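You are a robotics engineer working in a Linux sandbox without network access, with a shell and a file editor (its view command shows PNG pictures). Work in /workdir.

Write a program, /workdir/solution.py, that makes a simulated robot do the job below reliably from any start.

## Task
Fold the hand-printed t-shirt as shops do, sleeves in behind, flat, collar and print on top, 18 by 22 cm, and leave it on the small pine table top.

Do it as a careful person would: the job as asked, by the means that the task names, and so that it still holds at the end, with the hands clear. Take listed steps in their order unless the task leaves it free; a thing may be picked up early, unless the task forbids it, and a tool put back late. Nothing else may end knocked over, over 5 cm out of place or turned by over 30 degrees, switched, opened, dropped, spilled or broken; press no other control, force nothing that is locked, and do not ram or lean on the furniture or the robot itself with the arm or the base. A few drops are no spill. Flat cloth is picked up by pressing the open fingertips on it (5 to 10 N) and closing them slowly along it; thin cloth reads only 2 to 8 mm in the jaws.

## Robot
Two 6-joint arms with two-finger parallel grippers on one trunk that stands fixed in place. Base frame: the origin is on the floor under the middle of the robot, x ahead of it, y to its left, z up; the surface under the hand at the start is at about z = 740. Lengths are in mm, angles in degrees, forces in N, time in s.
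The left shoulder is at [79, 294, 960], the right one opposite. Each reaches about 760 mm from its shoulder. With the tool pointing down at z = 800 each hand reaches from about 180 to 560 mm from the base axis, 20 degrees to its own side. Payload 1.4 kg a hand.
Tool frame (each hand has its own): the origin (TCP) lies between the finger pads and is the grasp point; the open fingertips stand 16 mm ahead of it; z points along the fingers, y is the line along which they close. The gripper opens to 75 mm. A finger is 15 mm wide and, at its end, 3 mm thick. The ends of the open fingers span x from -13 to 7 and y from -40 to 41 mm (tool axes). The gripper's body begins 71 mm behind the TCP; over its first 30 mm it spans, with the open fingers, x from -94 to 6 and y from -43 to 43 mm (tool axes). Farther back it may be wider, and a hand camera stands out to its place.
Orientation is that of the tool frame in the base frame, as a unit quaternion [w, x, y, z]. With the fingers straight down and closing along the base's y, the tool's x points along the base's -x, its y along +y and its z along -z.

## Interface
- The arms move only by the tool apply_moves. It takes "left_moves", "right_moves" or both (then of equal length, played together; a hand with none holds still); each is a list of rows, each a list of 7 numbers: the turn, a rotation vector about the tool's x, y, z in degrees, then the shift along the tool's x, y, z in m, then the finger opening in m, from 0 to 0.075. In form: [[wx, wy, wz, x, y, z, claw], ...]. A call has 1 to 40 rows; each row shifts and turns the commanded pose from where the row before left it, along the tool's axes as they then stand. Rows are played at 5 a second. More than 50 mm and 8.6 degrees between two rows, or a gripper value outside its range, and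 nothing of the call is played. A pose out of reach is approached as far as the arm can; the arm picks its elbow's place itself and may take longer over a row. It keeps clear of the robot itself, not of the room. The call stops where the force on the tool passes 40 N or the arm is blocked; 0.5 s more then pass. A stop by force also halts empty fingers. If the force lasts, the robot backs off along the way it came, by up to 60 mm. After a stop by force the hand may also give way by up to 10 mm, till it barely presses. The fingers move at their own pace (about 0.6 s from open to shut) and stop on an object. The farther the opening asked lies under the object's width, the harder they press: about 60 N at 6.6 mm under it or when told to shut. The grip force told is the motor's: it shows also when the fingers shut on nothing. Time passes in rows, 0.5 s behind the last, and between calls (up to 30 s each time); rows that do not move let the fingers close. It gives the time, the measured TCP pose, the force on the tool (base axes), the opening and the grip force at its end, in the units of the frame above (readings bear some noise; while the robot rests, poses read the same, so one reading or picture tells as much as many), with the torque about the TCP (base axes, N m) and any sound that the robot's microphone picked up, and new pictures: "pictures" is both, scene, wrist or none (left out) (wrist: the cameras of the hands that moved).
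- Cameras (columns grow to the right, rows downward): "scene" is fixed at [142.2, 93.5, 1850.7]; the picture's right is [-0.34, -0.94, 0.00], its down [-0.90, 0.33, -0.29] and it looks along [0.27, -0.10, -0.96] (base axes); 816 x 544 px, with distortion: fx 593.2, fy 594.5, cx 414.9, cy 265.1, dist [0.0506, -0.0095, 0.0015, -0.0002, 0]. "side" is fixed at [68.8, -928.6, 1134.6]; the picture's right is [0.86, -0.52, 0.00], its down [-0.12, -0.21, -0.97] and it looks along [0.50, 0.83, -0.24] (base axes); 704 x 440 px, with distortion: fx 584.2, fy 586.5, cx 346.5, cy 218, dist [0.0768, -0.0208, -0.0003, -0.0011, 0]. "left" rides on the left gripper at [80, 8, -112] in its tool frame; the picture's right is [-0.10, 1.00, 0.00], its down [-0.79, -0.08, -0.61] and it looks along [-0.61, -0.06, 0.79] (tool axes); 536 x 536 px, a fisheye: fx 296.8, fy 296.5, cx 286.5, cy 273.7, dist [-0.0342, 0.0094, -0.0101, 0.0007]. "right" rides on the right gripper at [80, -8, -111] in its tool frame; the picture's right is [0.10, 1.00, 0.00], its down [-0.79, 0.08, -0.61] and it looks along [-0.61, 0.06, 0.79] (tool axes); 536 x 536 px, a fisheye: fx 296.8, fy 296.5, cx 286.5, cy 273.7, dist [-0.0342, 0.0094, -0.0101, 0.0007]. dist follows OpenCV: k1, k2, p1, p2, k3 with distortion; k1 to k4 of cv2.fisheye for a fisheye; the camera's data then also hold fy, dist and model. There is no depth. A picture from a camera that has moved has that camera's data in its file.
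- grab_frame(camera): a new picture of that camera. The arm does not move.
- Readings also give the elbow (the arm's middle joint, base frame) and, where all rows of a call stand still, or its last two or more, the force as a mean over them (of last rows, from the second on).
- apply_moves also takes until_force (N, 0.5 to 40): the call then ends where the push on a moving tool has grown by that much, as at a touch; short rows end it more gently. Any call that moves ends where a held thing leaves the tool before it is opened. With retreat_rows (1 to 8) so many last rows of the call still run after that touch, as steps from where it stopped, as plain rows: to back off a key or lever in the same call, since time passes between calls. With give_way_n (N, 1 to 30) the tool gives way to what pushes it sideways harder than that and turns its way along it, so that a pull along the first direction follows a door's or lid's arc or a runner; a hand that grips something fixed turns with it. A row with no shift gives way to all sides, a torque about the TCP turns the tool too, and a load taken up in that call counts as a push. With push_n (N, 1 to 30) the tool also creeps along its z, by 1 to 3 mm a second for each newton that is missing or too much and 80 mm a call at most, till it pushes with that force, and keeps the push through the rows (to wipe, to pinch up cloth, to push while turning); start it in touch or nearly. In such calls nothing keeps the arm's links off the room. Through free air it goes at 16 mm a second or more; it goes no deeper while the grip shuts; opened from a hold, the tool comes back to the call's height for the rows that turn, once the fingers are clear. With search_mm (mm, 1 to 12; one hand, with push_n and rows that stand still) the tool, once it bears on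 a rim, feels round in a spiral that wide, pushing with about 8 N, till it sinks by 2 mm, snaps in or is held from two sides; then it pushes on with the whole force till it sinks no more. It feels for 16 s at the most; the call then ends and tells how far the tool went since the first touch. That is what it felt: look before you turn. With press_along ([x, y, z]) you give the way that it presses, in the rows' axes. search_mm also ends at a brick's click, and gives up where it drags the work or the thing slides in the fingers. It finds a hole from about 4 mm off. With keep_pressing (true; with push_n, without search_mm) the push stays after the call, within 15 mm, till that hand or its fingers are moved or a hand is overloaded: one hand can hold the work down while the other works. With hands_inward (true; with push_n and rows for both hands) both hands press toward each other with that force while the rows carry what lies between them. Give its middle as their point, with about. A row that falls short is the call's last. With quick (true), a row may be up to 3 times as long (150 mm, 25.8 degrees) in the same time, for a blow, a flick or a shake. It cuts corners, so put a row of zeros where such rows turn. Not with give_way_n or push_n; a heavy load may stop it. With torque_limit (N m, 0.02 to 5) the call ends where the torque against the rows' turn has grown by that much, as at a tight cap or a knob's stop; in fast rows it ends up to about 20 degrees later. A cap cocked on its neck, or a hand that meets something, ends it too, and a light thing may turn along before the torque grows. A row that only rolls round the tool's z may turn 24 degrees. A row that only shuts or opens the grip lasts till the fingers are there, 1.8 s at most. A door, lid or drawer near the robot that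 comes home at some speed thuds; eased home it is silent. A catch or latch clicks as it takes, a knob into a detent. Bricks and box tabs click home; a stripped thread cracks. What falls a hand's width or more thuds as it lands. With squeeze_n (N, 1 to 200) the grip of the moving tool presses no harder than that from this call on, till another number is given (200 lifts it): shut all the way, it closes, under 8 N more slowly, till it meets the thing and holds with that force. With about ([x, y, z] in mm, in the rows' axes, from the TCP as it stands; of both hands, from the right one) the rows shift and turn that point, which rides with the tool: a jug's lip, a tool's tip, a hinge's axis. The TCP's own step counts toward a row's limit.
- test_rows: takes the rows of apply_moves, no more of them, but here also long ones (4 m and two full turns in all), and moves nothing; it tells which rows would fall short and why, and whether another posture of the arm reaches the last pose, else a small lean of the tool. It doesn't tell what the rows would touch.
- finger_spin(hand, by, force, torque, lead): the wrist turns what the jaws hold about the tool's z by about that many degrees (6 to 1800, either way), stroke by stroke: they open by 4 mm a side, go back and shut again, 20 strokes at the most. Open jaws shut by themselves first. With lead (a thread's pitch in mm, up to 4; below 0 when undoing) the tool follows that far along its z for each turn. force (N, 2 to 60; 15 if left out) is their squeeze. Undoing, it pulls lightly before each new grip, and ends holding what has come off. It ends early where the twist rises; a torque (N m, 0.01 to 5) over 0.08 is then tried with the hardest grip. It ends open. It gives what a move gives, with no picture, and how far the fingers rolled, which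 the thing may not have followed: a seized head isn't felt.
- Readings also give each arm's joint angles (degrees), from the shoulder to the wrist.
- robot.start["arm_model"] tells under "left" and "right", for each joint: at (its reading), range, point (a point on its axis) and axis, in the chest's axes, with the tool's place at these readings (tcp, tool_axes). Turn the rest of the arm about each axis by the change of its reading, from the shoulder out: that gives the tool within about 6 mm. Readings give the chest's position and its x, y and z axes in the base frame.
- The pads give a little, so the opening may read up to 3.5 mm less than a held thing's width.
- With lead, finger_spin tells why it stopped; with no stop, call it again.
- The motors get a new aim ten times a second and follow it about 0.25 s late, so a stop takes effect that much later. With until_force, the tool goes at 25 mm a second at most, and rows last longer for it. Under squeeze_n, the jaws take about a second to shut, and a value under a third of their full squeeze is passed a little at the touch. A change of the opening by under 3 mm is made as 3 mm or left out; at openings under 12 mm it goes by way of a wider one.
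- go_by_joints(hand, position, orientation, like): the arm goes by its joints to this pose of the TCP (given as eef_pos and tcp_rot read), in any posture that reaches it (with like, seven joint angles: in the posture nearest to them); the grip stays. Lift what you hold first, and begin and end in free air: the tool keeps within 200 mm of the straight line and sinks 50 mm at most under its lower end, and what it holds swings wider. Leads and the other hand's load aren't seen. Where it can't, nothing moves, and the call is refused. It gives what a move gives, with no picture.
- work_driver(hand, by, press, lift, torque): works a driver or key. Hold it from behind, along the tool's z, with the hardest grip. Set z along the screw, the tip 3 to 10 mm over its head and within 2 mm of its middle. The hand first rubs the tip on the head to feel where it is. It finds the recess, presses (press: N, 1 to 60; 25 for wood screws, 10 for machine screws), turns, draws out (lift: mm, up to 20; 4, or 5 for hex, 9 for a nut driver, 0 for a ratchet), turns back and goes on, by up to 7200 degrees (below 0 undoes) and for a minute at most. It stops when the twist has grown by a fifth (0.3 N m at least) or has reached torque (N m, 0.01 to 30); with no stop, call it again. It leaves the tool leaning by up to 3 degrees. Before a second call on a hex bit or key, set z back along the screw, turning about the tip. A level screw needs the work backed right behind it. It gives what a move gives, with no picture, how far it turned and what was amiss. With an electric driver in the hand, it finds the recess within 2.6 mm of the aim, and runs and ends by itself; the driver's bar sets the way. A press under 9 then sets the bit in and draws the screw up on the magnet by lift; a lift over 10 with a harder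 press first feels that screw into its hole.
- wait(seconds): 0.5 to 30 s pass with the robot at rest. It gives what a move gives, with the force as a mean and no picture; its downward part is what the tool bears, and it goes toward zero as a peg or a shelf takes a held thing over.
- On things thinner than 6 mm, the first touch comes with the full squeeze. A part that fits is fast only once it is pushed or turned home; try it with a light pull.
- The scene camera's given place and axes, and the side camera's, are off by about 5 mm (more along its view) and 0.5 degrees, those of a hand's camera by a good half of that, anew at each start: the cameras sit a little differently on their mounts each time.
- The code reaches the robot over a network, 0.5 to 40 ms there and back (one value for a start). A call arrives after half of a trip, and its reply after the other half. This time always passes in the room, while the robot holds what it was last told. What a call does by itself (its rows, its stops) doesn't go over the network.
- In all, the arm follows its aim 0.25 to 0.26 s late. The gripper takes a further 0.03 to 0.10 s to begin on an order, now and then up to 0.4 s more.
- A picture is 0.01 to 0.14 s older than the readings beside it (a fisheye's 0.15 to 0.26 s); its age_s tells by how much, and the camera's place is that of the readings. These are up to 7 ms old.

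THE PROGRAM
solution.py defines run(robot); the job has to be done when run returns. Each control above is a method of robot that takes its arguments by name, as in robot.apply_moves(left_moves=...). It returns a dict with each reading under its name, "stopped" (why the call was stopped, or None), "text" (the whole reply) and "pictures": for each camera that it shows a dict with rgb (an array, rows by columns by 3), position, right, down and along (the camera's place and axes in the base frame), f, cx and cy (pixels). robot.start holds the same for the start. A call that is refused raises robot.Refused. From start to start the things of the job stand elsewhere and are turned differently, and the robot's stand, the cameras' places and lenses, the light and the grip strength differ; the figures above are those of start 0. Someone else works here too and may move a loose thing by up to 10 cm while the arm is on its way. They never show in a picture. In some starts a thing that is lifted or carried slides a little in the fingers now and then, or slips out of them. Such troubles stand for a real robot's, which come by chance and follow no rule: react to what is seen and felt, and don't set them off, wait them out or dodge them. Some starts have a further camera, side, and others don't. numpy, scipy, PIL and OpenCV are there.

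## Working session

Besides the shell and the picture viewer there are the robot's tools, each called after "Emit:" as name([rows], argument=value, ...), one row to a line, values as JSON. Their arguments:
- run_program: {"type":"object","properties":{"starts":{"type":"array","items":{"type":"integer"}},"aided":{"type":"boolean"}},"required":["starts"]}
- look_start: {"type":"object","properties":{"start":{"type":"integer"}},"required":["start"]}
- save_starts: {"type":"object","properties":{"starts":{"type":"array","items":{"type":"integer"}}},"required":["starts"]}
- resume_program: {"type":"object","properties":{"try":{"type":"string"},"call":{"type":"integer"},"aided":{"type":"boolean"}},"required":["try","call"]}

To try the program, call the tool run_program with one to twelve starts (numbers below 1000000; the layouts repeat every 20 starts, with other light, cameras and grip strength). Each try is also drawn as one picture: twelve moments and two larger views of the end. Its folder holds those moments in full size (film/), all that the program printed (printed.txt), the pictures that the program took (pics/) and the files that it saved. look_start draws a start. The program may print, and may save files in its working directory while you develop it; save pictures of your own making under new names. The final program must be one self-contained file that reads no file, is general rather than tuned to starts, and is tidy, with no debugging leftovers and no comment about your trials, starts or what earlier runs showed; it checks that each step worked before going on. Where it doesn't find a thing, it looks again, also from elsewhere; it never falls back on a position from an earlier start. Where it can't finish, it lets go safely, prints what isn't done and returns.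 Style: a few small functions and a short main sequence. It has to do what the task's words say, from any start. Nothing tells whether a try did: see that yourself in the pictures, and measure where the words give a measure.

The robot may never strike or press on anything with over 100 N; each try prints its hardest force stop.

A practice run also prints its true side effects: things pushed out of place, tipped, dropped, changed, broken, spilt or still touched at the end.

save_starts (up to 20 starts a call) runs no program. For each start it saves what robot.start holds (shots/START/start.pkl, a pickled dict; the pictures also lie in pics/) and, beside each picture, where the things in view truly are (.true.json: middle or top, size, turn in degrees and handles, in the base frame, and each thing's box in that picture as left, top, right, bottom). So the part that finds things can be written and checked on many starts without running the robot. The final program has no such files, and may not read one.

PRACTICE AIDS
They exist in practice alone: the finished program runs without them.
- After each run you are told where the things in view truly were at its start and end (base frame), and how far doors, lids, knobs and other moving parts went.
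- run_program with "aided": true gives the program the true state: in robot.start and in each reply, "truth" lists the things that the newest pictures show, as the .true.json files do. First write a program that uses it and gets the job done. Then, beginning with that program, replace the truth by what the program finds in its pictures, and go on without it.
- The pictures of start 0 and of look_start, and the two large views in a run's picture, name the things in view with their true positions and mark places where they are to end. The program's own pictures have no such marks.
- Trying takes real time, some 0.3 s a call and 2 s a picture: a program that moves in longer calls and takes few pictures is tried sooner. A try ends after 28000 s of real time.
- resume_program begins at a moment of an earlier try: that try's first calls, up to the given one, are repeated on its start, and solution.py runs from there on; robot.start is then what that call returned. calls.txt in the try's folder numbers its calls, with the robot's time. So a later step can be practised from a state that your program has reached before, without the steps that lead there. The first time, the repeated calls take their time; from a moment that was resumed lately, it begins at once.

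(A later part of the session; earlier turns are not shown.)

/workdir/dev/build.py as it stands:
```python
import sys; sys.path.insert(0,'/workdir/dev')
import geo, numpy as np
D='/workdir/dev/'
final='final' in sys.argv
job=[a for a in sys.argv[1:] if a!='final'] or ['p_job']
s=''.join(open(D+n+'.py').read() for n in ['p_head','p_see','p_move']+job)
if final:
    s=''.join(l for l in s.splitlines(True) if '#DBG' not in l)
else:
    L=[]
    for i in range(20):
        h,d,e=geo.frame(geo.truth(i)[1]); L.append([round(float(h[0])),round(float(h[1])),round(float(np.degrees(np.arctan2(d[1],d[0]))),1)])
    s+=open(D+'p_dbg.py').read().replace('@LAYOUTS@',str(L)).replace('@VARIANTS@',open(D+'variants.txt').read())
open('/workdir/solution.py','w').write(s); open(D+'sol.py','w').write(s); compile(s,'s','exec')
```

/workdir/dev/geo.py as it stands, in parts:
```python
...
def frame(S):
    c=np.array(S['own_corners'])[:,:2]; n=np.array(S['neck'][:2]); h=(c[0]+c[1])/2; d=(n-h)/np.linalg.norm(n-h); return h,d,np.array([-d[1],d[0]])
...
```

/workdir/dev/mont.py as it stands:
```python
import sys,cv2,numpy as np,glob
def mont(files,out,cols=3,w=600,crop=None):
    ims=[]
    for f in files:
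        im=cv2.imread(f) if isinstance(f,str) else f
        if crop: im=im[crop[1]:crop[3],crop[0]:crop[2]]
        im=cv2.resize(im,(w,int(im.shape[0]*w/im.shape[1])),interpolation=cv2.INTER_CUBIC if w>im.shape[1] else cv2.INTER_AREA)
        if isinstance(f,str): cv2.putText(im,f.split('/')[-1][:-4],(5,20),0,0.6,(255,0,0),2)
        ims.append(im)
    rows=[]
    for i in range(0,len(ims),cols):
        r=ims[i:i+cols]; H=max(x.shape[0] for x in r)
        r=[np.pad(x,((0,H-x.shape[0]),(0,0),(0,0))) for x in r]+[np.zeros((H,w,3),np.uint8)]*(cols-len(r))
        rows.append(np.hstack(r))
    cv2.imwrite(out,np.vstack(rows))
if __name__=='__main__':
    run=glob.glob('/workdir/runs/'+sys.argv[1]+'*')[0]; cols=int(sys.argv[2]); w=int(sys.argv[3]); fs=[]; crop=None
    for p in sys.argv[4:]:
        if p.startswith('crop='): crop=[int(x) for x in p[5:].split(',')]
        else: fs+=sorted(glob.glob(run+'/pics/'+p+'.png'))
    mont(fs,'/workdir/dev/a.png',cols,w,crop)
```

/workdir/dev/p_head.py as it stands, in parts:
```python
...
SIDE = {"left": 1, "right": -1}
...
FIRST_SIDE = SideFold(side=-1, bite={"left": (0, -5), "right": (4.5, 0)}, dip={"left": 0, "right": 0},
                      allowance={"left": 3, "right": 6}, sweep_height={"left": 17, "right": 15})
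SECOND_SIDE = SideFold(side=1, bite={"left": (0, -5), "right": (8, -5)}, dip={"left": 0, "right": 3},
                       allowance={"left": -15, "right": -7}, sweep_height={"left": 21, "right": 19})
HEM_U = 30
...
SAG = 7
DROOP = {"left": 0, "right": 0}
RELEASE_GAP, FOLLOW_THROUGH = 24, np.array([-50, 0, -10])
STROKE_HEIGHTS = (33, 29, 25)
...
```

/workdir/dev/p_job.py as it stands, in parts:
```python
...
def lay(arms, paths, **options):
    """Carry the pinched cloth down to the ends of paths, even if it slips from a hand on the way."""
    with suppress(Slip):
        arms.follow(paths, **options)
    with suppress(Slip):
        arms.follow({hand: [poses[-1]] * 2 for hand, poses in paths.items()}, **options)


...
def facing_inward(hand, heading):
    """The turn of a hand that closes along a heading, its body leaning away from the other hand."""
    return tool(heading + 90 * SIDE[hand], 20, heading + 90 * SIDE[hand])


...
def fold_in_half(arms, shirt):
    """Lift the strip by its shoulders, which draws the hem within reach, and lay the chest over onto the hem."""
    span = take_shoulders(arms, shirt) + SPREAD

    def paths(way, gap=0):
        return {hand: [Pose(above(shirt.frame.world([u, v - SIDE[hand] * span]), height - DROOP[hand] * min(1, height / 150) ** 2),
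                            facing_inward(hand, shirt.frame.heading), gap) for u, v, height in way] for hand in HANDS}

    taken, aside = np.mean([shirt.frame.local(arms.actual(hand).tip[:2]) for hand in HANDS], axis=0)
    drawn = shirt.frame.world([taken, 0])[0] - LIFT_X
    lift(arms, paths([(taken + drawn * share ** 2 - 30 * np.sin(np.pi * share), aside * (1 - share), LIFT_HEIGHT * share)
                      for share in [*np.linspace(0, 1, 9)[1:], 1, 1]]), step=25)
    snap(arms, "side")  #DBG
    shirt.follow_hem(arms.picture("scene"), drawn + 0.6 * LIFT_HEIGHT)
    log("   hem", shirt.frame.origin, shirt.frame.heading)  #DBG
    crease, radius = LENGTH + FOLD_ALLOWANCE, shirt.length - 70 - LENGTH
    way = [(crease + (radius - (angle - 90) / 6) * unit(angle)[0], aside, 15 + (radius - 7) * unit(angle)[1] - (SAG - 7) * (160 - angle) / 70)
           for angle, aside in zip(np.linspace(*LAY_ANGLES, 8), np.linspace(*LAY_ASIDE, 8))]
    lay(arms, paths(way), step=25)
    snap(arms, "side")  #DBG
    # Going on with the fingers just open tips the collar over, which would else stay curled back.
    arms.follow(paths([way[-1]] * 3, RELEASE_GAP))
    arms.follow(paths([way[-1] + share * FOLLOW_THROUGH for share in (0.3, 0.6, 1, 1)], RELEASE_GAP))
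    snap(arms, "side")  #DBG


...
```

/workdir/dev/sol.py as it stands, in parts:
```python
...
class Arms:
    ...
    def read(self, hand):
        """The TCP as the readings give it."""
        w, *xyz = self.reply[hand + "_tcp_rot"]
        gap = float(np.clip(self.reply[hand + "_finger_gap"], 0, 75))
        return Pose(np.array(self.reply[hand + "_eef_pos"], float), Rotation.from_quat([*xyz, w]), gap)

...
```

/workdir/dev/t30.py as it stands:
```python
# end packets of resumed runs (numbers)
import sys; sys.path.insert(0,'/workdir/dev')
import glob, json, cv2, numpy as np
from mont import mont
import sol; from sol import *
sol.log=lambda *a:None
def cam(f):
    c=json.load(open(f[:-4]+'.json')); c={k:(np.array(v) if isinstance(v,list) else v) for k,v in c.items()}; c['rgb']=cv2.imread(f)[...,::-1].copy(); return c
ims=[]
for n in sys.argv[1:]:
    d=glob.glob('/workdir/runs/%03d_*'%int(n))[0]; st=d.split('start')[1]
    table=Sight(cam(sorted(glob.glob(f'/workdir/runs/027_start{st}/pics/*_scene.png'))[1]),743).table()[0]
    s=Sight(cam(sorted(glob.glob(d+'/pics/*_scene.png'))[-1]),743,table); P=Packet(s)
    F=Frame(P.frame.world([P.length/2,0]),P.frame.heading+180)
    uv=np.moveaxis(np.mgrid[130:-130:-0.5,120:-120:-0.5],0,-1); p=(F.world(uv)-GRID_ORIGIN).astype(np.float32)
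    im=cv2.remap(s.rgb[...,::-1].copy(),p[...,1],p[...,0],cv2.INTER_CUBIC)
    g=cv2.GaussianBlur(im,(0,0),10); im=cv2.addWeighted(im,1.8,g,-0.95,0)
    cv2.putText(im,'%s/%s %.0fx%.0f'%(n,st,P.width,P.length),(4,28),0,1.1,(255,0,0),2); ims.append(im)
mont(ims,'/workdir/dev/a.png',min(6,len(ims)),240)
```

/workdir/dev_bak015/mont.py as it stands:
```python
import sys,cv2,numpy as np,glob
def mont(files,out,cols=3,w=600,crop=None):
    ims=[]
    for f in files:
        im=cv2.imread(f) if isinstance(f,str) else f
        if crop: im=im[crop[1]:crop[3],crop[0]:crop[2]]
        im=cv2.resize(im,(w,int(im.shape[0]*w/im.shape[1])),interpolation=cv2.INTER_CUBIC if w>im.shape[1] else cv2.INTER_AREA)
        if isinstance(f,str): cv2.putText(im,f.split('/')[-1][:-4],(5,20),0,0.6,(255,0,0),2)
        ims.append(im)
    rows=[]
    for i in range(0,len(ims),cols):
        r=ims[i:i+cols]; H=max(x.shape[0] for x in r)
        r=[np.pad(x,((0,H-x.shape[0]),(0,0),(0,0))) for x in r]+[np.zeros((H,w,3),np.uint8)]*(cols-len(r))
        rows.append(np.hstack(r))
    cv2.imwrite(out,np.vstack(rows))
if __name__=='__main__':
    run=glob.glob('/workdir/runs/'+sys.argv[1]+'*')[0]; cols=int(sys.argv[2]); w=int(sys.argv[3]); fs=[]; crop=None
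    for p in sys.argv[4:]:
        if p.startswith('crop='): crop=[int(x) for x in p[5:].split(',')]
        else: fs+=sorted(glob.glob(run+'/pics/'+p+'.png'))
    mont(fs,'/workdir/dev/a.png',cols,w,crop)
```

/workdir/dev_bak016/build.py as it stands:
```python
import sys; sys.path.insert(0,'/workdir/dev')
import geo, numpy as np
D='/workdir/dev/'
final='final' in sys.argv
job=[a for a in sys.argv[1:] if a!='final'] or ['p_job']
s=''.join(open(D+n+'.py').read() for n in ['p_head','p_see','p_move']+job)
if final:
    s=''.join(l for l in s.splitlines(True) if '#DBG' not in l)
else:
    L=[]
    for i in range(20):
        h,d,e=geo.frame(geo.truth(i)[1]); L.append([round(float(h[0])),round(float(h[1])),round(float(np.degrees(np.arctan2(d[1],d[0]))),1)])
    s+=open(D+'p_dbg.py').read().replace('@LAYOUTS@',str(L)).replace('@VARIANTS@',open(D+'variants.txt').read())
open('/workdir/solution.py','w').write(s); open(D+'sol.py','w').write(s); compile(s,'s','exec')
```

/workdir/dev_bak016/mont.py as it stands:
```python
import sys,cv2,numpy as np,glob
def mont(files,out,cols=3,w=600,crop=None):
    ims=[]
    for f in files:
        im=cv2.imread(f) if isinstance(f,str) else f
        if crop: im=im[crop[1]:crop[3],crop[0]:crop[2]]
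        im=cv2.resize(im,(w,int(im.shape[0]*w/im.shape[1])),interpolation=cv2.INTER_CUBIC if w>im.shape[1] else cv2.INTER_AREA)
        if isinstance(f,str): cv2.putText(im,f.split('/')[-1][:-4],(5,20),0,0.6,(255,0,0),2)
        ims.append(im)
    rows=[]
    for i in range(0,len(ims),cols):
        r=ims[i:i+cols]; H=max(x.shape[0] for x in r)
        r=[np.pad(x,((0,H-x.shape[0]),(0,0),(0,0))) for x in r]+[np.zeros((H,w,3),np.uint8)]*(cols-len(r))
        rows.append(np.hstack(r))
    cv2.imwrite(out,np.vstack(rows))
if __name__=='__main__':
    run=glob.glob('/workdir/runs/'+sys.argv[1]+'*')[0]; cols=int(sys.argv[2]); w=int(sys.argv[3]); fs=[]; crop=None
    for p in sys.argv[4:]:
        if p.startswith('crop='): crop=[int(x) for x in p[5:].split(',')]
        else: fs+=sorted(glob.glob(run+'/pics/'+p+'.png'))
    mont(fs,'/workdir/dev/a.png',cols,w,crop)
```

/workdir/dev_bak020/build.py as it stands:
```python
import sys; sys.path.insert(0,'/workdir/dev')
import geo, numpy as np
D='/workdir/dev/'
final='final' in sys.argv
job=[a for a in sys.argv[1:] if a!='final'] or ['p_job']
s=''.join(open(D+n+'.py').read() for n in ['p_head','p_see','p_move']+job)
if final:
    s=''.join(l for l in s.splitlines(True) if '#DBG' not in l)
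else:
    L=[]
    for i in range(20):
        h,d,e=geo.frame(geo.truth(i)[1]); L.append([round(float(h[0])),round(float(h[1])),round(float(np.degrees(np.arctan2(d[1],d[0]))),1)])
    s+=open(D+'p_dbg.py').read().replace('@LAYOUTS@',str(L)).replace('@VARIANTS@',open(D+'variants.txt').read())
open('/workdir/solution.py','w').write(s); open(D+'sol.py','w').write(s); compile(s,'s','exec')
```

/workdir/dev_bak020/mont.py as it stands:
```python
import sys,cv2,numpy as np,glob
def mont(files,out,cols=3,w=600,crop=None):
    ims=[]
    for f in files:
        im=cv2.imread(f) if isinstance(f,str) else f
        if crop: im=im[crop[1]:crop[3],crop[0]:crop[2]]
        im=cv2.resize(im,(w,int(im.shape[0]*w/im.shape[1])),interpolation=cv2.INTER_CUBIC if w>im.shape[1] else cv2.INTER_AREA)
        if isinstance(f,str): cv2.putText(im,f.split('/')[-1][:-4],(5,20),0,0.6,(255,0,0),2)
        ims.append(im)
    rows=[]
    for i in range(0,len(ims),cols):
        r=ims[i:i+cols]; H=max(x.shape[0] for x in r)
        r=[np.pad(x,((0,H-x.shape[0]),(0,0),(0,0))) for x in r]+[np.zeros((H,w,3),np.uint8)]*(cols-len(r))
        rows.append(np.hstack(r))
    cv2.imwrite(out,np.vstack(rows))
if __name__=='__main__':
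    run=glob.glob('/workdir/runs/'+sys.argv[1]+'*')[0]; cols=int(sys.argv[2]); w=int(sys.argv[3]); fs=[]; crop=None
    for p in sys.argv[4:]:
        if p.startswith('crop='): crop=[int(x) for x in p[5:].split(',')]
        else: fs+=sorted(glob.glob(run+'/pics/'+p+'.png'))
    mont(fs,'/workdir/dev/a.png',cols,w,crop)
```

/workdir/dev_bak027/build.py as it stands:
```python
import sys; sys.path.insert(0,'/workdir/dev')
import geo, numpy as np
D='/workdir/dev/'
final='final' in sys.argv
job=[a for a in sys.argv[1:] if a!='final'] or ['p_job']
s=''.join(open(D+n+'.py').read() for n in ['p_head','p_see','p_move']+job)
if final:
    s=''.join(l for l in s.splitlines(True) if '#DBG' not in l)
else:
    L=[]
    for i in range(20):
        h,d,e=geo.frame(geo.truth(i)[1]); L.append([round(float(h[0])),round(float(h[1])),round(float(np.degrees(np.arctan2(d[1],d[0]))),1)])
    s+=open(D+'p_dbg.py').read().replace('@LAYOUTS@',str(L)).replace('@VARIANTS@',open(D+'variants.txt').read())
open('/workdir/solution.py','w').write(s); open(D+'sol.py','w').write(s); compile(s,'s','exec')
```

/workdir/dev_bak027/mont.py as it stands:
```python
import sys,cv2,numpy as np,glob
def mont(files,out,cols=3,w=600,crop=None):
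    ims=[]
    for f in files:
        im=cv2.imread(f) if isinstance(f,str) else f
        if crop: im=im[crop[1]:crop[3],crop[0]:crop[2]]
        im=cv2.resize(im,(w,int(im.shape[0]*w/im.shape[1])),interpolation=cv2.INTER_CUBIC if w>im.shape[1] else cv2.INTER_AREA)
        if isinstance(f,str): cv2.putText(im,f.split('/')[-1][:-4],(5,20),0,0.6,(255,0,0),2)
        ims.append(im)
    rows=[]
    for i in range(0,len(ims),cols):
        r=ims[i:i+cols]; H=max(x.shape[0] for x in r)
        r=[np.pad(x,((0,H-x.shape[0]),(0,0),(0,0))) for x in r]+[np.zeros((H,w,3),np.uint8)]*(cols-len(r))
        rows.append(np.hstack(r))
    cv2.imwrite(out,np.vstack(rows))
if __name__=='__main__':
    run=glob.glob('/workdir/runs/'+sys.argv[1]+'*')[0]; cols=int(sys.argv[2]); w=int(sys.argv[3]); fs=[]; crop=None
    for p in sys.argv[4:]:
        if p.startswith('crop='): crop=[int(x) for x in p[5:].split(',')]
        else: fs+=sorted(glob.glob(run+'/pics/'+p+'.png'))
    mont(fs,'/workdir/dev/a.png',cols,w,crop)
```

Emit:
resume_program(try="027_start38", call=127)

```text
start 38: the program ran to its end; ended at 191 s after 27 calls; force stops 0; side effects: none; picture: runs/037_start38/film.png
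truly, at the start (base frame, mm): small pine table top top [470.0, -39.0, 740.0], turned -90.0 degrees; hand-printed t-shirt middle [475.0, -94.0, 742.0], its own corners (two of the hem, then the upper outer ends) [[250.0, -269.0, 742.0], [237.0, 63.0, 742.0], [580.0, 163.0, 743.0], [600.0, -341.0, 743.0]], the middle of its top edge [678.0, -86.0, 742.0], 100% lying open
truly, at the end (base frame, mm): small pine table top top [470.0, -39.0, 740.0], turned -90.0 degrees; hand-printed t-shirt middle [386.0, -21.0, 754.0], its own corners (two of the hem, then the upper outer ends) [[490.0, 50.0, 757.0], [494.0, 2.0, 754.0], [417.0, -17.0, 745.0], [408.0, -71.0, 753.0]], the middle of its top edge [466.0, 17.0, 747.0], 27% lying open; red boat layer middle [295.0, -550.0, 791.0], turned -90.0 degrees; green dune layer middle [338.0, -549.0, 791.0], turned -90.0 degrees; yellow sky layer middle [379.0, -550.0, 791.0], turned -90.0 degrees; blue wave layer middle [421.0, -550.0, 791.0], turned -90.0 degrees; layer stand middle [400.0, -550.0, 751.0], turned -90.0 degrees; white window layer middle [461.0, -549.0, 791.0], turned -90.0 degrees; purple cliff layer middle [505.0, -549.0, 791.0], turned -90.0 degrees; tunnel card plinth middle [375.0, -739.0, 750.0], turned -90.0 degrees
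186 230 117 real 155
```

Emit:
resume_program(try="027_start46", call=125)

```text
start 46: the program ran to its end; ended at 190 s after 27 calls; force stops 0; side effects: none; picture: runs/038_start46/film.png
truly, at the start (base frame, mm): small pine table top top [520.0, -39.0, 740.0], turned -90.0 degrees; hand-printed t-shirt middle [518.0, -67.0, 742.0], its own corners (two of the hem, then the upper outer ends) [[262.0, -192.0, 742.0], [318.0, 137.0, 742.0], [674.0, 162.0, 743.0], [588.0, -335.0, 743.0]], the middle of its top edge [718.0, -101.0, 742.0], 100% lying open
truly, at the end (base frame, mm): small pine table top top [520.0, -39.0, 740.0], turned -90.0 degrees; hand-printed t-shirt middle [415.0, -14.0, 755.0], its own corners (two of the hem, then the upper outer ends) [[515.0, 56.0, 757.0], [528.0, -3.0, 761.0], [432.0, 23.0, 745.0], [429.0, -69.0, 756.0]], the middle of its top edge [504.0, 6.0, 751.0], 27% lying open; red boat layer middle [345.0, -549.0, 791.0], turned -90.0 degrees; green dune layer middle [389.0, -549.0, 791.0], turned -90.0 degrees; yellow sky layer middle [429.0, -549.0, 791.0], turned -90.0 degrees; blue wave layer middle [471.0, -549.0, 791.0], turned -90.0 degrees; layer stand middle [450.0, -549.0, 751.0], turned -90.0 degrees; white window layer middle [511.0, -549.0, 791.0], turned -90.0 degrees; tunnel card plinth middle [425.0, -739.0, 750.0], turned -90.0 degrees; purple cliff layer middle [555.0, -549.0, 791.0], turned -90.0 degrees
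188 220 116 real 149
```

```bash
cd /workdir; python3 dev/t30.py 35 36 37 38
```

```text
(no output)
```

View /workdir/dev/a.png

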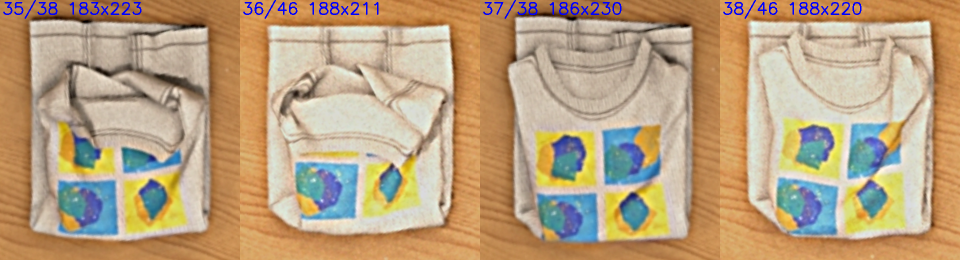

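```bash
cd /workdir && python3 - <<'EOF'
p='/workdir/dev/p_head.py'; s=open(p).read()
s=s.replace('SAG = 7\n','SAG, TOE = 7, 0\n')
open(p,'w').write(s)
p='/workdir/dev/p_job.py'; s=open(p).read()
s=s.replace('''                            facing_inward(hand, shirt.frame.heading), gap) for''','''                            facing_inward(hand, shirt.frame.heading + SIDE[hand] * TOE * min(1, height / 150)), gap) for''')
open(p,'w').write(s)
EOF
python3 dev/resume.py 'SHOULDER_BITE={"left":(10,0),"right":(-7,-9)}; DROOP["left"]=3' >/dev/null
```

```text
(no output)
```

Emit:
resume_program(try="027_start38", call=127)

```text
start 38: the program crashed; ended at 175 s after 12 calls; force stops 0; side effects: print tee is still touched; picture: runs/039_start38/film.png
truly, at the start (base frame, mm): small pine table top top [470.0, -39.0, 740.0], turned -90.0 degrees; hand-printed t-shirt middle [475.0, -94.0, 742.0], its own corners (two of the hem, then the upper outer ends) [[250.0, -269.0, 742.0], [237.0, 63.0, 742.0], [580.0, 163.0, 743.0], [600.0, -341.0, 743.0]], the middle of its top edge [678.0, -86.0, 742.0], 100% lying open
truly, at the end (base frame, mm): small pine table top top [470.0, -39.0, 740.0], turned -90.0 degrees; hand-printed t-shirt middle [441.0, 13.0, 747.0], its own corners (two of the hem, then the upper outer ends) [[647.0, 110.0, 757.0], [650.0, 61.0, 756.0], [325.0, 37.0, 754.0], [362.0, -66.0, 750.0]], the middle of its top edge [256.0, -38.0, 742.0], 51% lying open; red boat layer middle [295.0, -550.0, 791.0], turned -90.0 degrees; green dune layer middle [338.0, -549.0, 791.0], turned -90.0 degrees; yellow sky layer middle [379.0, -550.0, 791.0], turned -90.0 degrees; layer stand middle [400.0, -550.0, 751.0], turned -90.0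 degrees
Traceback (most recent call last):
  File "solution.py", line 1032, in run
    fold_in_half(arms,shirt)
    ~~~~~~~~~~~~^^^^^^^^^^^^
  File "solution.py", line 848, in fold_in_half
    span = take_shoulders(arms, shirt) + SPREAD
           ~~~~~~~~~~~~~~^^^^^^^^^^^^^
  File "solution.py", line 842, in take_shoulders
    pinch(arms, shirt, grips, follow=0.5, thickness=2)
    ~~~~~^^^^^^^^^^^^^^^^^^^^^^^^^^^^^^^^^^^^^^^^^^^^^
  File "solution.py", line 728, in pinch
    raise Mishap("a hand did not catch the cloth")
<run_path>.Mishap: a hand did not catch the cloth
```

Emit:
resume_program(try="027_start54", call=127)

```text
start 54: the program ran to its end; ended at 196 s after 27 calls; force stops 0; side effects: none; picture: runs/040_start54/film.png
truly, at the start (base frame, mm): small pine table top top [470.0, -39.0, 740.0], turned -90.0 degrees; hand-printed t-shirt middle [475.0, -9.0, 742.0], its own corners (two of the hem, then the upper outer ends) [[295.0, -231.0, 742.0], [208.0, 91.0, 742.0], [519.0, 264.0, 743.0], [652.0, -223.0, 743.0]], the middle of its top edge [671.0, 44.0, 742.0], 100% lying open
truly, at the end (base frame, mm): small pine table top top [470.0, -39.0, 740.0], turned -90.0 degrees; hand-printed t-shirt middle [403.0, -50.0, 754.0], its own corners (two of the hem, then the upper outer ends) [[504.0, 28.0, 755.0], [523.0, -32.0, 765.0], [427.0, -32.0, 744.0], [412.0, -102.0, 754.0]], the middle of its top edge [485.0, -21.0, 747.0], 29% lying open; red boat layer middle [295.0, -549.0, 791.0], turned -90.0 degrees; green dune layer middle [339.0, -549.0, 791.0], turned -90.0 degrees; yellow sky layer middle [379.0, -549.0, 791.0], turned -90.0 degrees; blue wave layer middle [421.0, -549.0, 791.0], turned -90.0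 degrees; layer stand middle [400.0, -549.0, 751.0], turned -90.0 degrees; white window layer middle [461.0, -549.0, 791.0], turned -90.0 degrees; purple cliff layer middle [505.0, -549.0, 791.0], turned -90.0 degrees; tunnel card plinth middle [375.0, -739.0, 750.0], turned -90.0 degrees
189 233 119 real 161
```

```bash
cd /workdir && python3 dev/resume.py 'TOE=22' >/dev/null
```

```text
(no output)
```

Emit:
resume_program(try="027_start38", call=127)

```text
start 38: the program ran to its end; ended at 191 s after 27 calls; force stops 0; side effects: none; picture: runs/041_start38/film.png
truly, at the start (base frame, mm): small pine table top top [470.0, -39.0, 740.0], turned -90.0 degrees; hand-printed t-shirt middle [475.0, -94.0, 742.0], its own corners (two of the hem, then the upper outer ends) [[250.0, -269.0, 742.0], [237.0, 63.0, 742.0], [580.0, 163.0, 743.0], [600.0, -341.0, 743.0]], the middle of its top edge [678.0, -86.0, 742.0], 100% lying open
truly, at the end (base frame, mm): small pine table top top [470.0, -39.0, 740.0], turned -90.0 degrees; hand-printed t-shirt middle [391.0, -24.0, 755.0], its own corners (two of the hem, then the upper outer ends) [[492.0, 49.0, 757.0], [497.0, 0.0, 758.0], [430.0, -53.0, 749.0], [406.0, -70.0, 764.0]], the middle of its top edge [453.0, -6.0, 746.0], 27% lying open; red boat layer middle [295.0, -550.0, 791.0], turned -90.0 degrees; green dune layer middle [338.0, -549.0, 791.0], turned -90.0 degrees; yellow sky layer middle [379.0, -550.0, 791.0], turned -90.0 degrees; blue wave layer middle [421.0, -550.0, 791.0], turned -90.0 degrees; layer stand middle [400.0, -550.0, 751.0], turned -90.0 degrees; white window layer middle [461.0, -549.0, 791.0], turned -90.0 degrees; purple cliff layer middle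 [505.0, -549.0, 791.0], turned -90.0 degrees; tunnel card plinth middle [375.0, -739.0, 750.0], turned -90.0 degrees
182 227 116 real 268
```

Emit:
resume_program(try="027_start46", call=125)

```text
start 46: the program ran to its end; ended at 191 s after 27 calls; force stops 0; side effects: none; picture: runs/042_start46/film.png
truly, at the start (base frame, mm): small pine table top top [520.0, -39.0, 740.0], turned -90.0 degrees; hand-printed t-shirt middle [518.0, -67.0, 742.0], its own corners (two of the hem, then the upper outer ends) [[262.0, -192.0, 742.0], [318.0, 137.0, 742.0], [674.0, 162.0, 743.0], [588.0, -335.0, 743.0]], the middle of its top edge [718.0, -101.0, 742.0], 100% lying open
truly, at the end (base frame, mm): small pine table top top [520.0, -39.0, 740.0], turned -90.0 degrees; hand-printed t-shirt middle [419.0, -27.0, 757.0], its own corners (two of the hem, then the upper outer ends) [[519.0, 36.0, 757.0], [528.0, -28.0, 768.0], [466.0, -10.0, 745.0], [443.0, -78.0, 754.0]], the middle of its top edge [408.0, -21.0, 769.0], 27% lying open; red boat layer middle [345.0, -549.0, 791.0], turned -90.0 degrees; green dune layer middle [389.0, -549.0, 791.0], turned -90.0 degrees; yellow sky layer middle [429.0, -549.0, 791.0], turned -90.0 degrees; blue wave layer middle [471.0, -549.0, 791.0], turned -90.0 degrees; layer stand middle [450.0, -549.0, 751.0], turned -90.0 degrees; white window layer middle [511.0, -549.0, 791.0], turned -90.0 degrees; tunnel card plinth middle [425.0, -739.0, 750.0], turned -90.0 degrees; purple cliff layer middle [555.0, -549.0, 791.0], turned -90.0 degrees
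188 214 91 real 179
```

```bash
cd /workdir; python3 dev/t30.py 39 40 41 42; grep GAPS runs/0{39,40}_*/log.txt
```

```text
runs/039_start38/log.txt:   GAPS [0.0, 3.9]
runs/040_start54/log.txt:   GAPS [1.6, 2.4]Traceback (most recent call last):
  File "/workdir/dev/t30.py", line 13, in <module>
    s=Sight(cam(sorted(glob.glob(d+'/pics/*_scene.png'))[-1]),743,table); P=Packet(s)
                                                                            ~~~~~~^^^
  File "/workdir/dev/sol.py", line 361, in __init__
    raise Trouble("the print is not on top")
sol.Trouble: the print is not on top
```

View /workdir/dev/a.png

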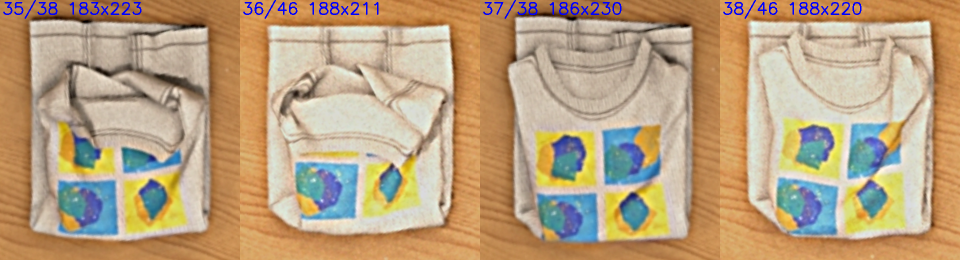

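```bash
cd /workdir && python3 dev/t30.py 40 41 42
```

```text
(no output)
```

View /workdir/dev/a.png

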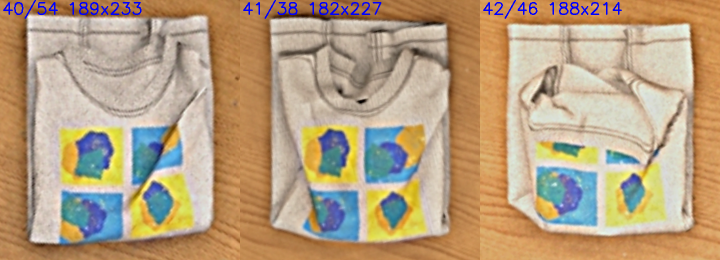

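```bash
cd /workdir && python3 dev/resume.py 'TOE=-22' >/dev/null
```

```text
(no output)
```

Emit:
resume_program(try="027_start38", call=127)

```text
start 38: the program ran to its end; ended at 191 s after 27 calls; force stops 0; side effects: none; picture: runs/043_start38/film.png
truly, at the start (base frame, mm): small pine table top top [470.0, -39.0, 740.0], turned -90.0 degrees; hand-printed t-shirt middle [475.0, -94.0, 742.0], its own corners (two of the hem, then the upper outer ends) [[250.0, -269.0, 742.0], [237.0, 63.0, 742.0], [580.0, 163.0, 743.0], [600.0, -341.0, 743.0]], the middle of its top edge [678.0, -86.0, 742.0], 100% lying open
truly, at the end (base frame, mm): small pine table top top [470.0, -39.0, 740.0], turned -90.0 degrees; hand-printed t-shirt middle [387.0, -16.0, 755.0], its own corners (two of the hem, then the upper outer ends) [[486.0, 52.0, 758.0], [490.0, 5.0, 755.0], [420.0, 16.0, 752.0], [410.0, -64.0, 757.0]], the middle of its top edge [465.0, 18.0, 746.0], 26% lying open; red boat layer middle [295.0, -550.0, 791.0], turned -90.0 degrees; green dune layer middle [338.0, -549.0, 791.0], turned -90.0 degrees; yellow sky layer middle [379.0, -550.0, 791.0], turned -90.0 degrees; blue wave layer middle [421.0, -550.0, 791.0], turned -90.0 degrees; layer stand middle [400.0, -550.0, 751.0], turned -90.0 degrees; white window layer middle [461.0, -549.0, 791.0], turned -90.0 degrees; purple cliff layer middle [505.0, -549.0, 791.0], turned -90.0 degrees; tunnel card plinth middle [375.0, -739.0, 750.0], turned -90.0 degrees
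181 223 120 real 200
```

Emit:
resume_program(try="027_start46", call=125)

```text
start 46: the program ran to its end; ended at 191 s after 27 calls; force stops 0; side effects: none; picture: runs/044_start46/film.png
truly, at the start (base frame, mm): small pine table top top [520.0, -39.0, 740.0], turned -90.0 degrees; hand-printed t-shirt middle [518.0, -67.0, 742.0], its own corners (two of the hem, then the upper outer ends) [[262.0, -192.0, 742.0], [318.0, 137.0, 742.0], [674.0, 162.0, 743.0], [588.0, -335.0, 743.0]], the middle of its top edge [718.0, -101.0, 742.0], 100% lying open
truly, at the end (base frame, mm): small pine table top top [520.0, -39.0, 740.0], turned -90.0 degrees; hand-printed t-shirt middle [418.0, -6.0, 756.0], its own corners (two of the hem, then the upper outer ends) [[510.0, 59.0, 755.0], [524.0, -2.0, 758.0], [438.0, 40.0, 749.0], [444.0, -58.0, 761.0]], the middle of its top edge [507.0, 28.0, 746.0], 26% lying open; red boat layer middle [345.0, -549.0, 791.0], turned -90.0 degrees; green dune layer middle [389.0, -549.0, 791.0], turned -90.0 degrees; yellow sky layer middle [429.0, -549.0, 791.0], turned -90.0 degrees; blue wave layer middle [471.0, -549.0, 791.0], turned -90.0 degrees; layer stand middle [450.0, -549.0, 751.0], turned -90.0 degrees; white window layer middle [511.0, -549.0, 791.0], turned -90.0 degrees; tunnel card plinth middle [425.0, -739.0, 750.0], turned -90.0 degrees; purple cliff layer middle [555.0, -549.0, 791.0], turned -90.0 degrees
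187 213 124 real 166
```

Emit:
resume_program(try="027_start54", call=127)

```text
start 54: the program ran to its end; ended at 196 s after 27 calls; force stops 0; side effects: none; picture: runs/045_start54/film.png
truly, at the start (base frame, mm): small pine table top top [470.0, -39.0, 740.0], turned -90.0 degrees; hand-printed t-shirt middle [475.0, -9.0, 742.0], its own corners (two of the hem, then the upper outer ends) [[295.0, -231.0, 742.0], [208.0, 91.0, 742.0], [519.0, 264.0, 743.0], [652.0, -223.0, 743.0]], the middle of its top edge [671.0, 44.0, 742.0], 100% lying open
truly, at the end (base frame, mm): small pine table top top [470.0, -39.0, 740.0], turned -90.0 degrees; hand-printed t-shirt middle [403.0, -33.0, 755.0], its own corners (two of the hem, then the upper outer ends) [[491.0, 39.0, 754.0], [505.0, -20.0, 759.0], [440.0, -10.0, 745.0], [426.0, -83.0, 754.0]], the middle of its top edge [491.0, -2.0, 751.0], 26% lying open; red boat layer middle [295.0, -549.0, 791.0], turned -90.0 degrees; green dune layer middle [339.0, -549.0, 791.0], turned -90.0 degrees; yellow sky layer middle [379.0, -549.0, 791.0], turned -90.0 degrees; blue wave layer middle [421.0, -549.0, 791.0], turned -90.0 degrees; layer stand middle [400.0, -549.0, 751.0], turned -90.0 degrees; white window layer middle [461.0, -549.0, 791.0], turned -90.0 degrees; purple cliff layer middle [505.0, -549.0, 791.0], turned -90.0 degrees; tunnel card plinth middle [375.0, -739.0, 750.0], turned -90.0 degrees
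191 216 123 real 140
```

```bash
cd /workdir; python3 dev/t30.py 43 44 45; grep -h -E "truth|TEXT" runs/04{3,4,5}_*/log.txt | grep -o -E "top_z': [0-9]+|TEXT.*"
```

```text
(no output)
```

View /workdir/dev/a.png

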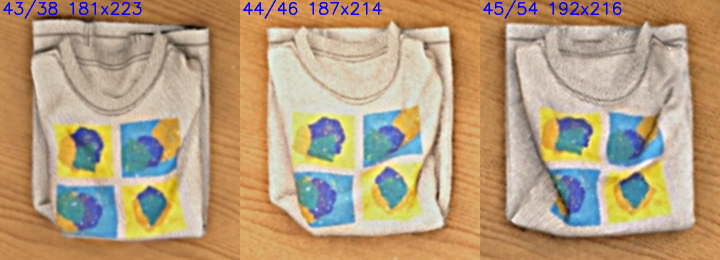

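```bash
cd /workdir && python3 - <<'EOF'
p='/workdir/dev/p_head.py'; s=open(p).read()
s=s.replace('SAG, TOE = 7, 0\n','SAG, TOE, PRE = 7, 0, None\n')
open(p,'w').write(s)
p='/workdir/dev/p_job.py'; s=open(p).read()
s=s.replace('''    lay(arms, paths(way), step=25)
''','''    if PRE: way = PRE + way[2:]  #DBG
    lay(arms, paths(way), step=25)
''')
open(p,'w').write(s)
EOF
python3 dev/resume.py 'PRE=[(200,-18,225),(110,-15,215),(110,-15,215),(150,-15,185)]' >/dev/null
```

```text
(no output)
```

Emit:
resume_program(try="027_start38", call=127)

```text
start 38: the program ran to its end; ended at 197 s after 27 calls; force stops 0; side effects: none; picture: runs/046_start38/film.png
truly, at the start (base frame, mm): small pine table top top [470.0, -39.0, 740.0], turned -90.0 degrees; hand-printed t-shirt middle [475.0, -94.0, 742.0], its own corners (two of the hem, then the upper outer ends) [[250.0, -269.0, 742.0], [237.0, 63.0, 742.0], [580.0, 163.0, 743.0], [600.0, -341.0, 743.0]], the middle of its top edge [678.0, -86.0, 742.0], 100% lying open
truly, at the end (base frame, mm): small pine table top top [470.0, -39.0, 740.0], turned -90.0 degrees; hand-printed t-shirt middle [441.0, -8.0, 757.0], its own corners (two of the hem, then the upper outer ends) [[491.0, 49.0, 753.0], [497.0, -1.0, 747.0], [459.0, -2.0, 745.0], [461.0, -48.0, 773.0]], the middle of its top edge [554.0, 6.0, 742.0], 27% lying open; red boat layer middle [295.0, -550.0, 791.0], turned -90.0 degrees; green dune layer middle [338.0, -549.0, 791.0], turned -90.0 degrees; yellow sky layer middle [379.0, -550.0, 791.0], turned -90.0 degrees; blue wave layer middle [421.0, -550.0, 791.0], turned -90.0 degrees; layer stand middle [400.0, -550.0, 751.0], turned -90.0 degrees; white window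 layer middle [461.0, -549.0, 791.0], turned -90.0 degrees; purple cliff layer middle [505.0, -549.0, 791.0], turned -90.0 degrees; tunnel card plinth middle [375.0, -739.0, 750.0], turned -90.0 degrees
194 244 147 real 193
```

Emit:
resume_program(try="027_start54", call=127)

```text
start 54: the program ran to its end; ended at 197 s after 27 calls; force stops 0; side effects: none; picture: runs/047_start54/film.png
truly, at the start (base frame, mm): small pine table top top [470.0, -39.0, 740.0], turned -90.0 degrees; hand-printed t-shirt middle [475.0, -9.0, 742.0], its own corners (two of the hem, then the upper outer ends) [[295.0, -231.0, 742.0], [208.0, 91.0, 742.0], [519.0, 264.0, 743.0], [652.0, -223.0, 743.0]], the middle of its top edge [671.0, 44.0, 742.0], 100% lying open
truly, at the end (base frame, mm): small pine table top top [470.0, -39.0, 740.0], turned -90.0 degrees; hand-printed t-shirt middle [421.0, -19.0, 762.0], its own corners (two of the hem, then the upper outer ends) [[495.0, 45.0, 754.0], [511.0, -15.0, 764.0], [447.0, -54.0, 749.0], [413.0, -58.0, 781.0]], the middle of its top edge [492.0, -8.0, 746.0], 22% lying open; red boat layer middle [295.0, -549.0, 791.0], turned -90.0 degrees; green dune layer middle [339.0, -549.0, 791.0], turned -90.0 degrees; yellow sky layer middle [379.0, -549.0, 791.0], turned -90.0 degrees; blue wave layer middle [421.0, -549.0, 791.0], turned -90.0 degrees; layer stand middle [400.0, -549.0, 751.0], turned -90.0 degrees; white window layer middle [461.0, -549.0, 791.0], turned -90.0 degrees; purple cliff layer middle [505.0, -549.0, 791.0], turned -90.0 degrees; tunnel card plinth middle [375.0, -739.0, 750.0], turned -90.0 degrees
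198 194 110 real 176
```

```bash
cd /workdir && python3 dev/resume.py 'SHOULDER_BITE={"left":(10,5),"right":(-7,-9)}; DROOP["left"]=5' >/dev/null
```

```text
(no output)
```

Emit:
resume_program(try="027_start38", call=127)

```text
start 38: the program ran to its end; ended at 191 s after 27 calls; force stops 0; side effects: none; picture: runs/048_start38/film.png
truly, at the start (base frame, mm): small pine table top top [470.0, -39.0, 740.0], turned -90.0 degrees; hand-printed t-shirt middle [475.0, -94.0, 742.0], its own corners (two of the hem, then the upper outer ends) [[250.0, -269.0, 742.0], [237.0, 63.0, 742.0], [580.0, 163.0, 743.0], [600.0, -341.0, 743.0]], the middle of its top edge [678.0, -86.0, 742.0], 100% lying open
truly, at the end (base frame, mm): small pine table top top [470.0, -39.0, 740.0], turned -90.0 degrees; hand-printed t-shirt middle [392.0, -17.0, 755.0], its own corners (two of the hem, then the upper outer ends) [[492.0, 53.0, 757.0], [498.0, 3.0, 755.0], [430.0, -23.0, 755.0], [413.0, -64.0, 758.0]], the middle of its top edge [477.0, 18.0, 750.0], 27% lying open; red boat layer middle [295.0, -550.0, 791.0], turned -90.0 degrees; green dune layer middle [338.0, -549.0, 791.0], turned -90.0 degrees; yellow sky layer middle [379.0, -550.0, 791.0], turned -90.0 degrees; blue wave layer middle [421.0, -550.0, 791.0], turned -90.0 degrees; layer stand middle [400.0, -550.0, 751.0], turned -90.0 degrees; white window layer middle [461.0, -549.0, 791.0], turned -90.0 degrees; purple cliff layer middle [505.0, -549.0, 791.0], turned -90.0 degrees; tunnel card plinth middle [375.0, -739.0, 750.0], turned -90.0 degrees
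183 226 118 real 172
```

Emit:
resume_program(try="027_start54", call=127)

```text
start 54: the program ran to its end; ended at 195 s after 27 calls; force stops 0; side effects: none; picture: runs/049_start54/film.png
truly, at the start (base frame, mm): small pine table top top [470.0, -39.0, 740.0], turned -90.0 degrees; hand-printed t-shirt middle [475.0, -9.0, 742.0], its own corners (two of the hem, then the upper outer ends) [[295.0, -231.0, 742.0], [208.0, 91.0, 742.0], [519.0, 264.0, 743.0], [652.0, -223.0, 743.0]], the middle of its top edge [671.0, 44.0, 742.0], 100% lying open
truly, at the end (base frame, mm): small pine table top top [470.0, -39.0, 740.0], turned -90.0 degrees; hand-printed t-shirt middle [396.0, -44.0, 756.0], its own corners (two of the hem, then the upper outer ends) [[501.0, 32.0, 755.0], [520.0, -30.0, 765.0], [430.0, -43.0, 745.0], [397.0, -90.0, 754.0]], the middle of its top edge [383.0, -55.0, 771.0], 28% lying open; red boat layer middle [295.0, -549.0, 791.0], turned -90.0 degrees; green dune layer middle [339.0, -549.0, 791.0], turned -90.0 degrees; yellow sky layer middle [379.0, -549.0, 791.0], turned -90.0 degrees; blue wave layer middle [421.0, -549.0, 791.0], turned -90.0 degrees; layer stand middle [400.0, -549.0, 751.0], turned -90.0 degrees; white window layer middle [461.0, -549.0, 791.0], turned -90.0 degrees; purple cliff layer middle [505.0, -549.0, 791.0], turned -90.0 degrees; tunnel card plinth middle [375.0, -739.0, 750.0], turned -90.0 degrees
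196 230 108 real 149
```

```bash
cd /workdir; python3 dev/t30.py 46 47 48 49; grep GAPS runs/04{8,9}_*/log.txt
```

```text
runs/048_start38/log.txt:   GAPS [3.4, 3.8]
runs/049_start54/log.txt:   GAPS [1.6, 2.4]
```

View /workdir/dev/a.png

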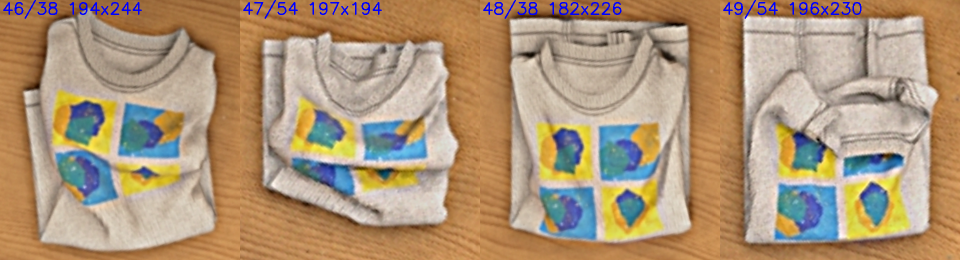

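```bash
cd /workdir && cp dev_bak027/p_job.py dev/p_job.py && python3 - <<'EOF'
p='/workdir/dev/p_head.py'; s=open(p).read()
s=s.replace('SAG, TOE, PRE = 7, 0, None\n','').replace('DROOP = {"left": 0, "right": 0}\n','')
s=s.replace('allowance={"left": 3, "right": 6}','allowance={"left": 2, "right": 4}').replace('allowance={"left": -15, "right": -7}','allowance={"left": -19, "right": -10}')
open(p,'w').write(s)
EOF
diff dev/p_head.py dev_bak027/p_head.py; python3 dev/build.py && python3 dev/names.py | head -2
```

```text
51,53c51,53
<                       allowance={"left": 2, "right": 4}, sweep_height={"left": 17, "right": 15})
< SECOND_SIDE = SideFold(side=1, bite={"left": (0, -5), "right": (8, -5)}, dip={"left": 0, "right": 3},
<                        allowance={"left": -19, "right": -10}, sweep_height={"left": 21, "right": 19})
---
>                       allowance={"left": 3, "right": 6}, sweep_height={"left": 17, "right": 15})
> SECOND_SIDE = SideFold(side=1, bite={"left": (0, -5), "right": (8, -3)}, dip={"left": 0, "right": 3},
>                        allowance={"left": -15, "right": -7}, sweep_height={"left": 21, "right": 19})
70c70
< PATS = ((90, 68), (-18, 68), (28, 55))    # (u, v) on either side, with u below 0 counted from the fold
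---
> PATS = ((90, 68), (-18, 68), (28, 55), (-25, 34), (100, 34))
undefined {}
unused ['__init__', 'run', '_']
```

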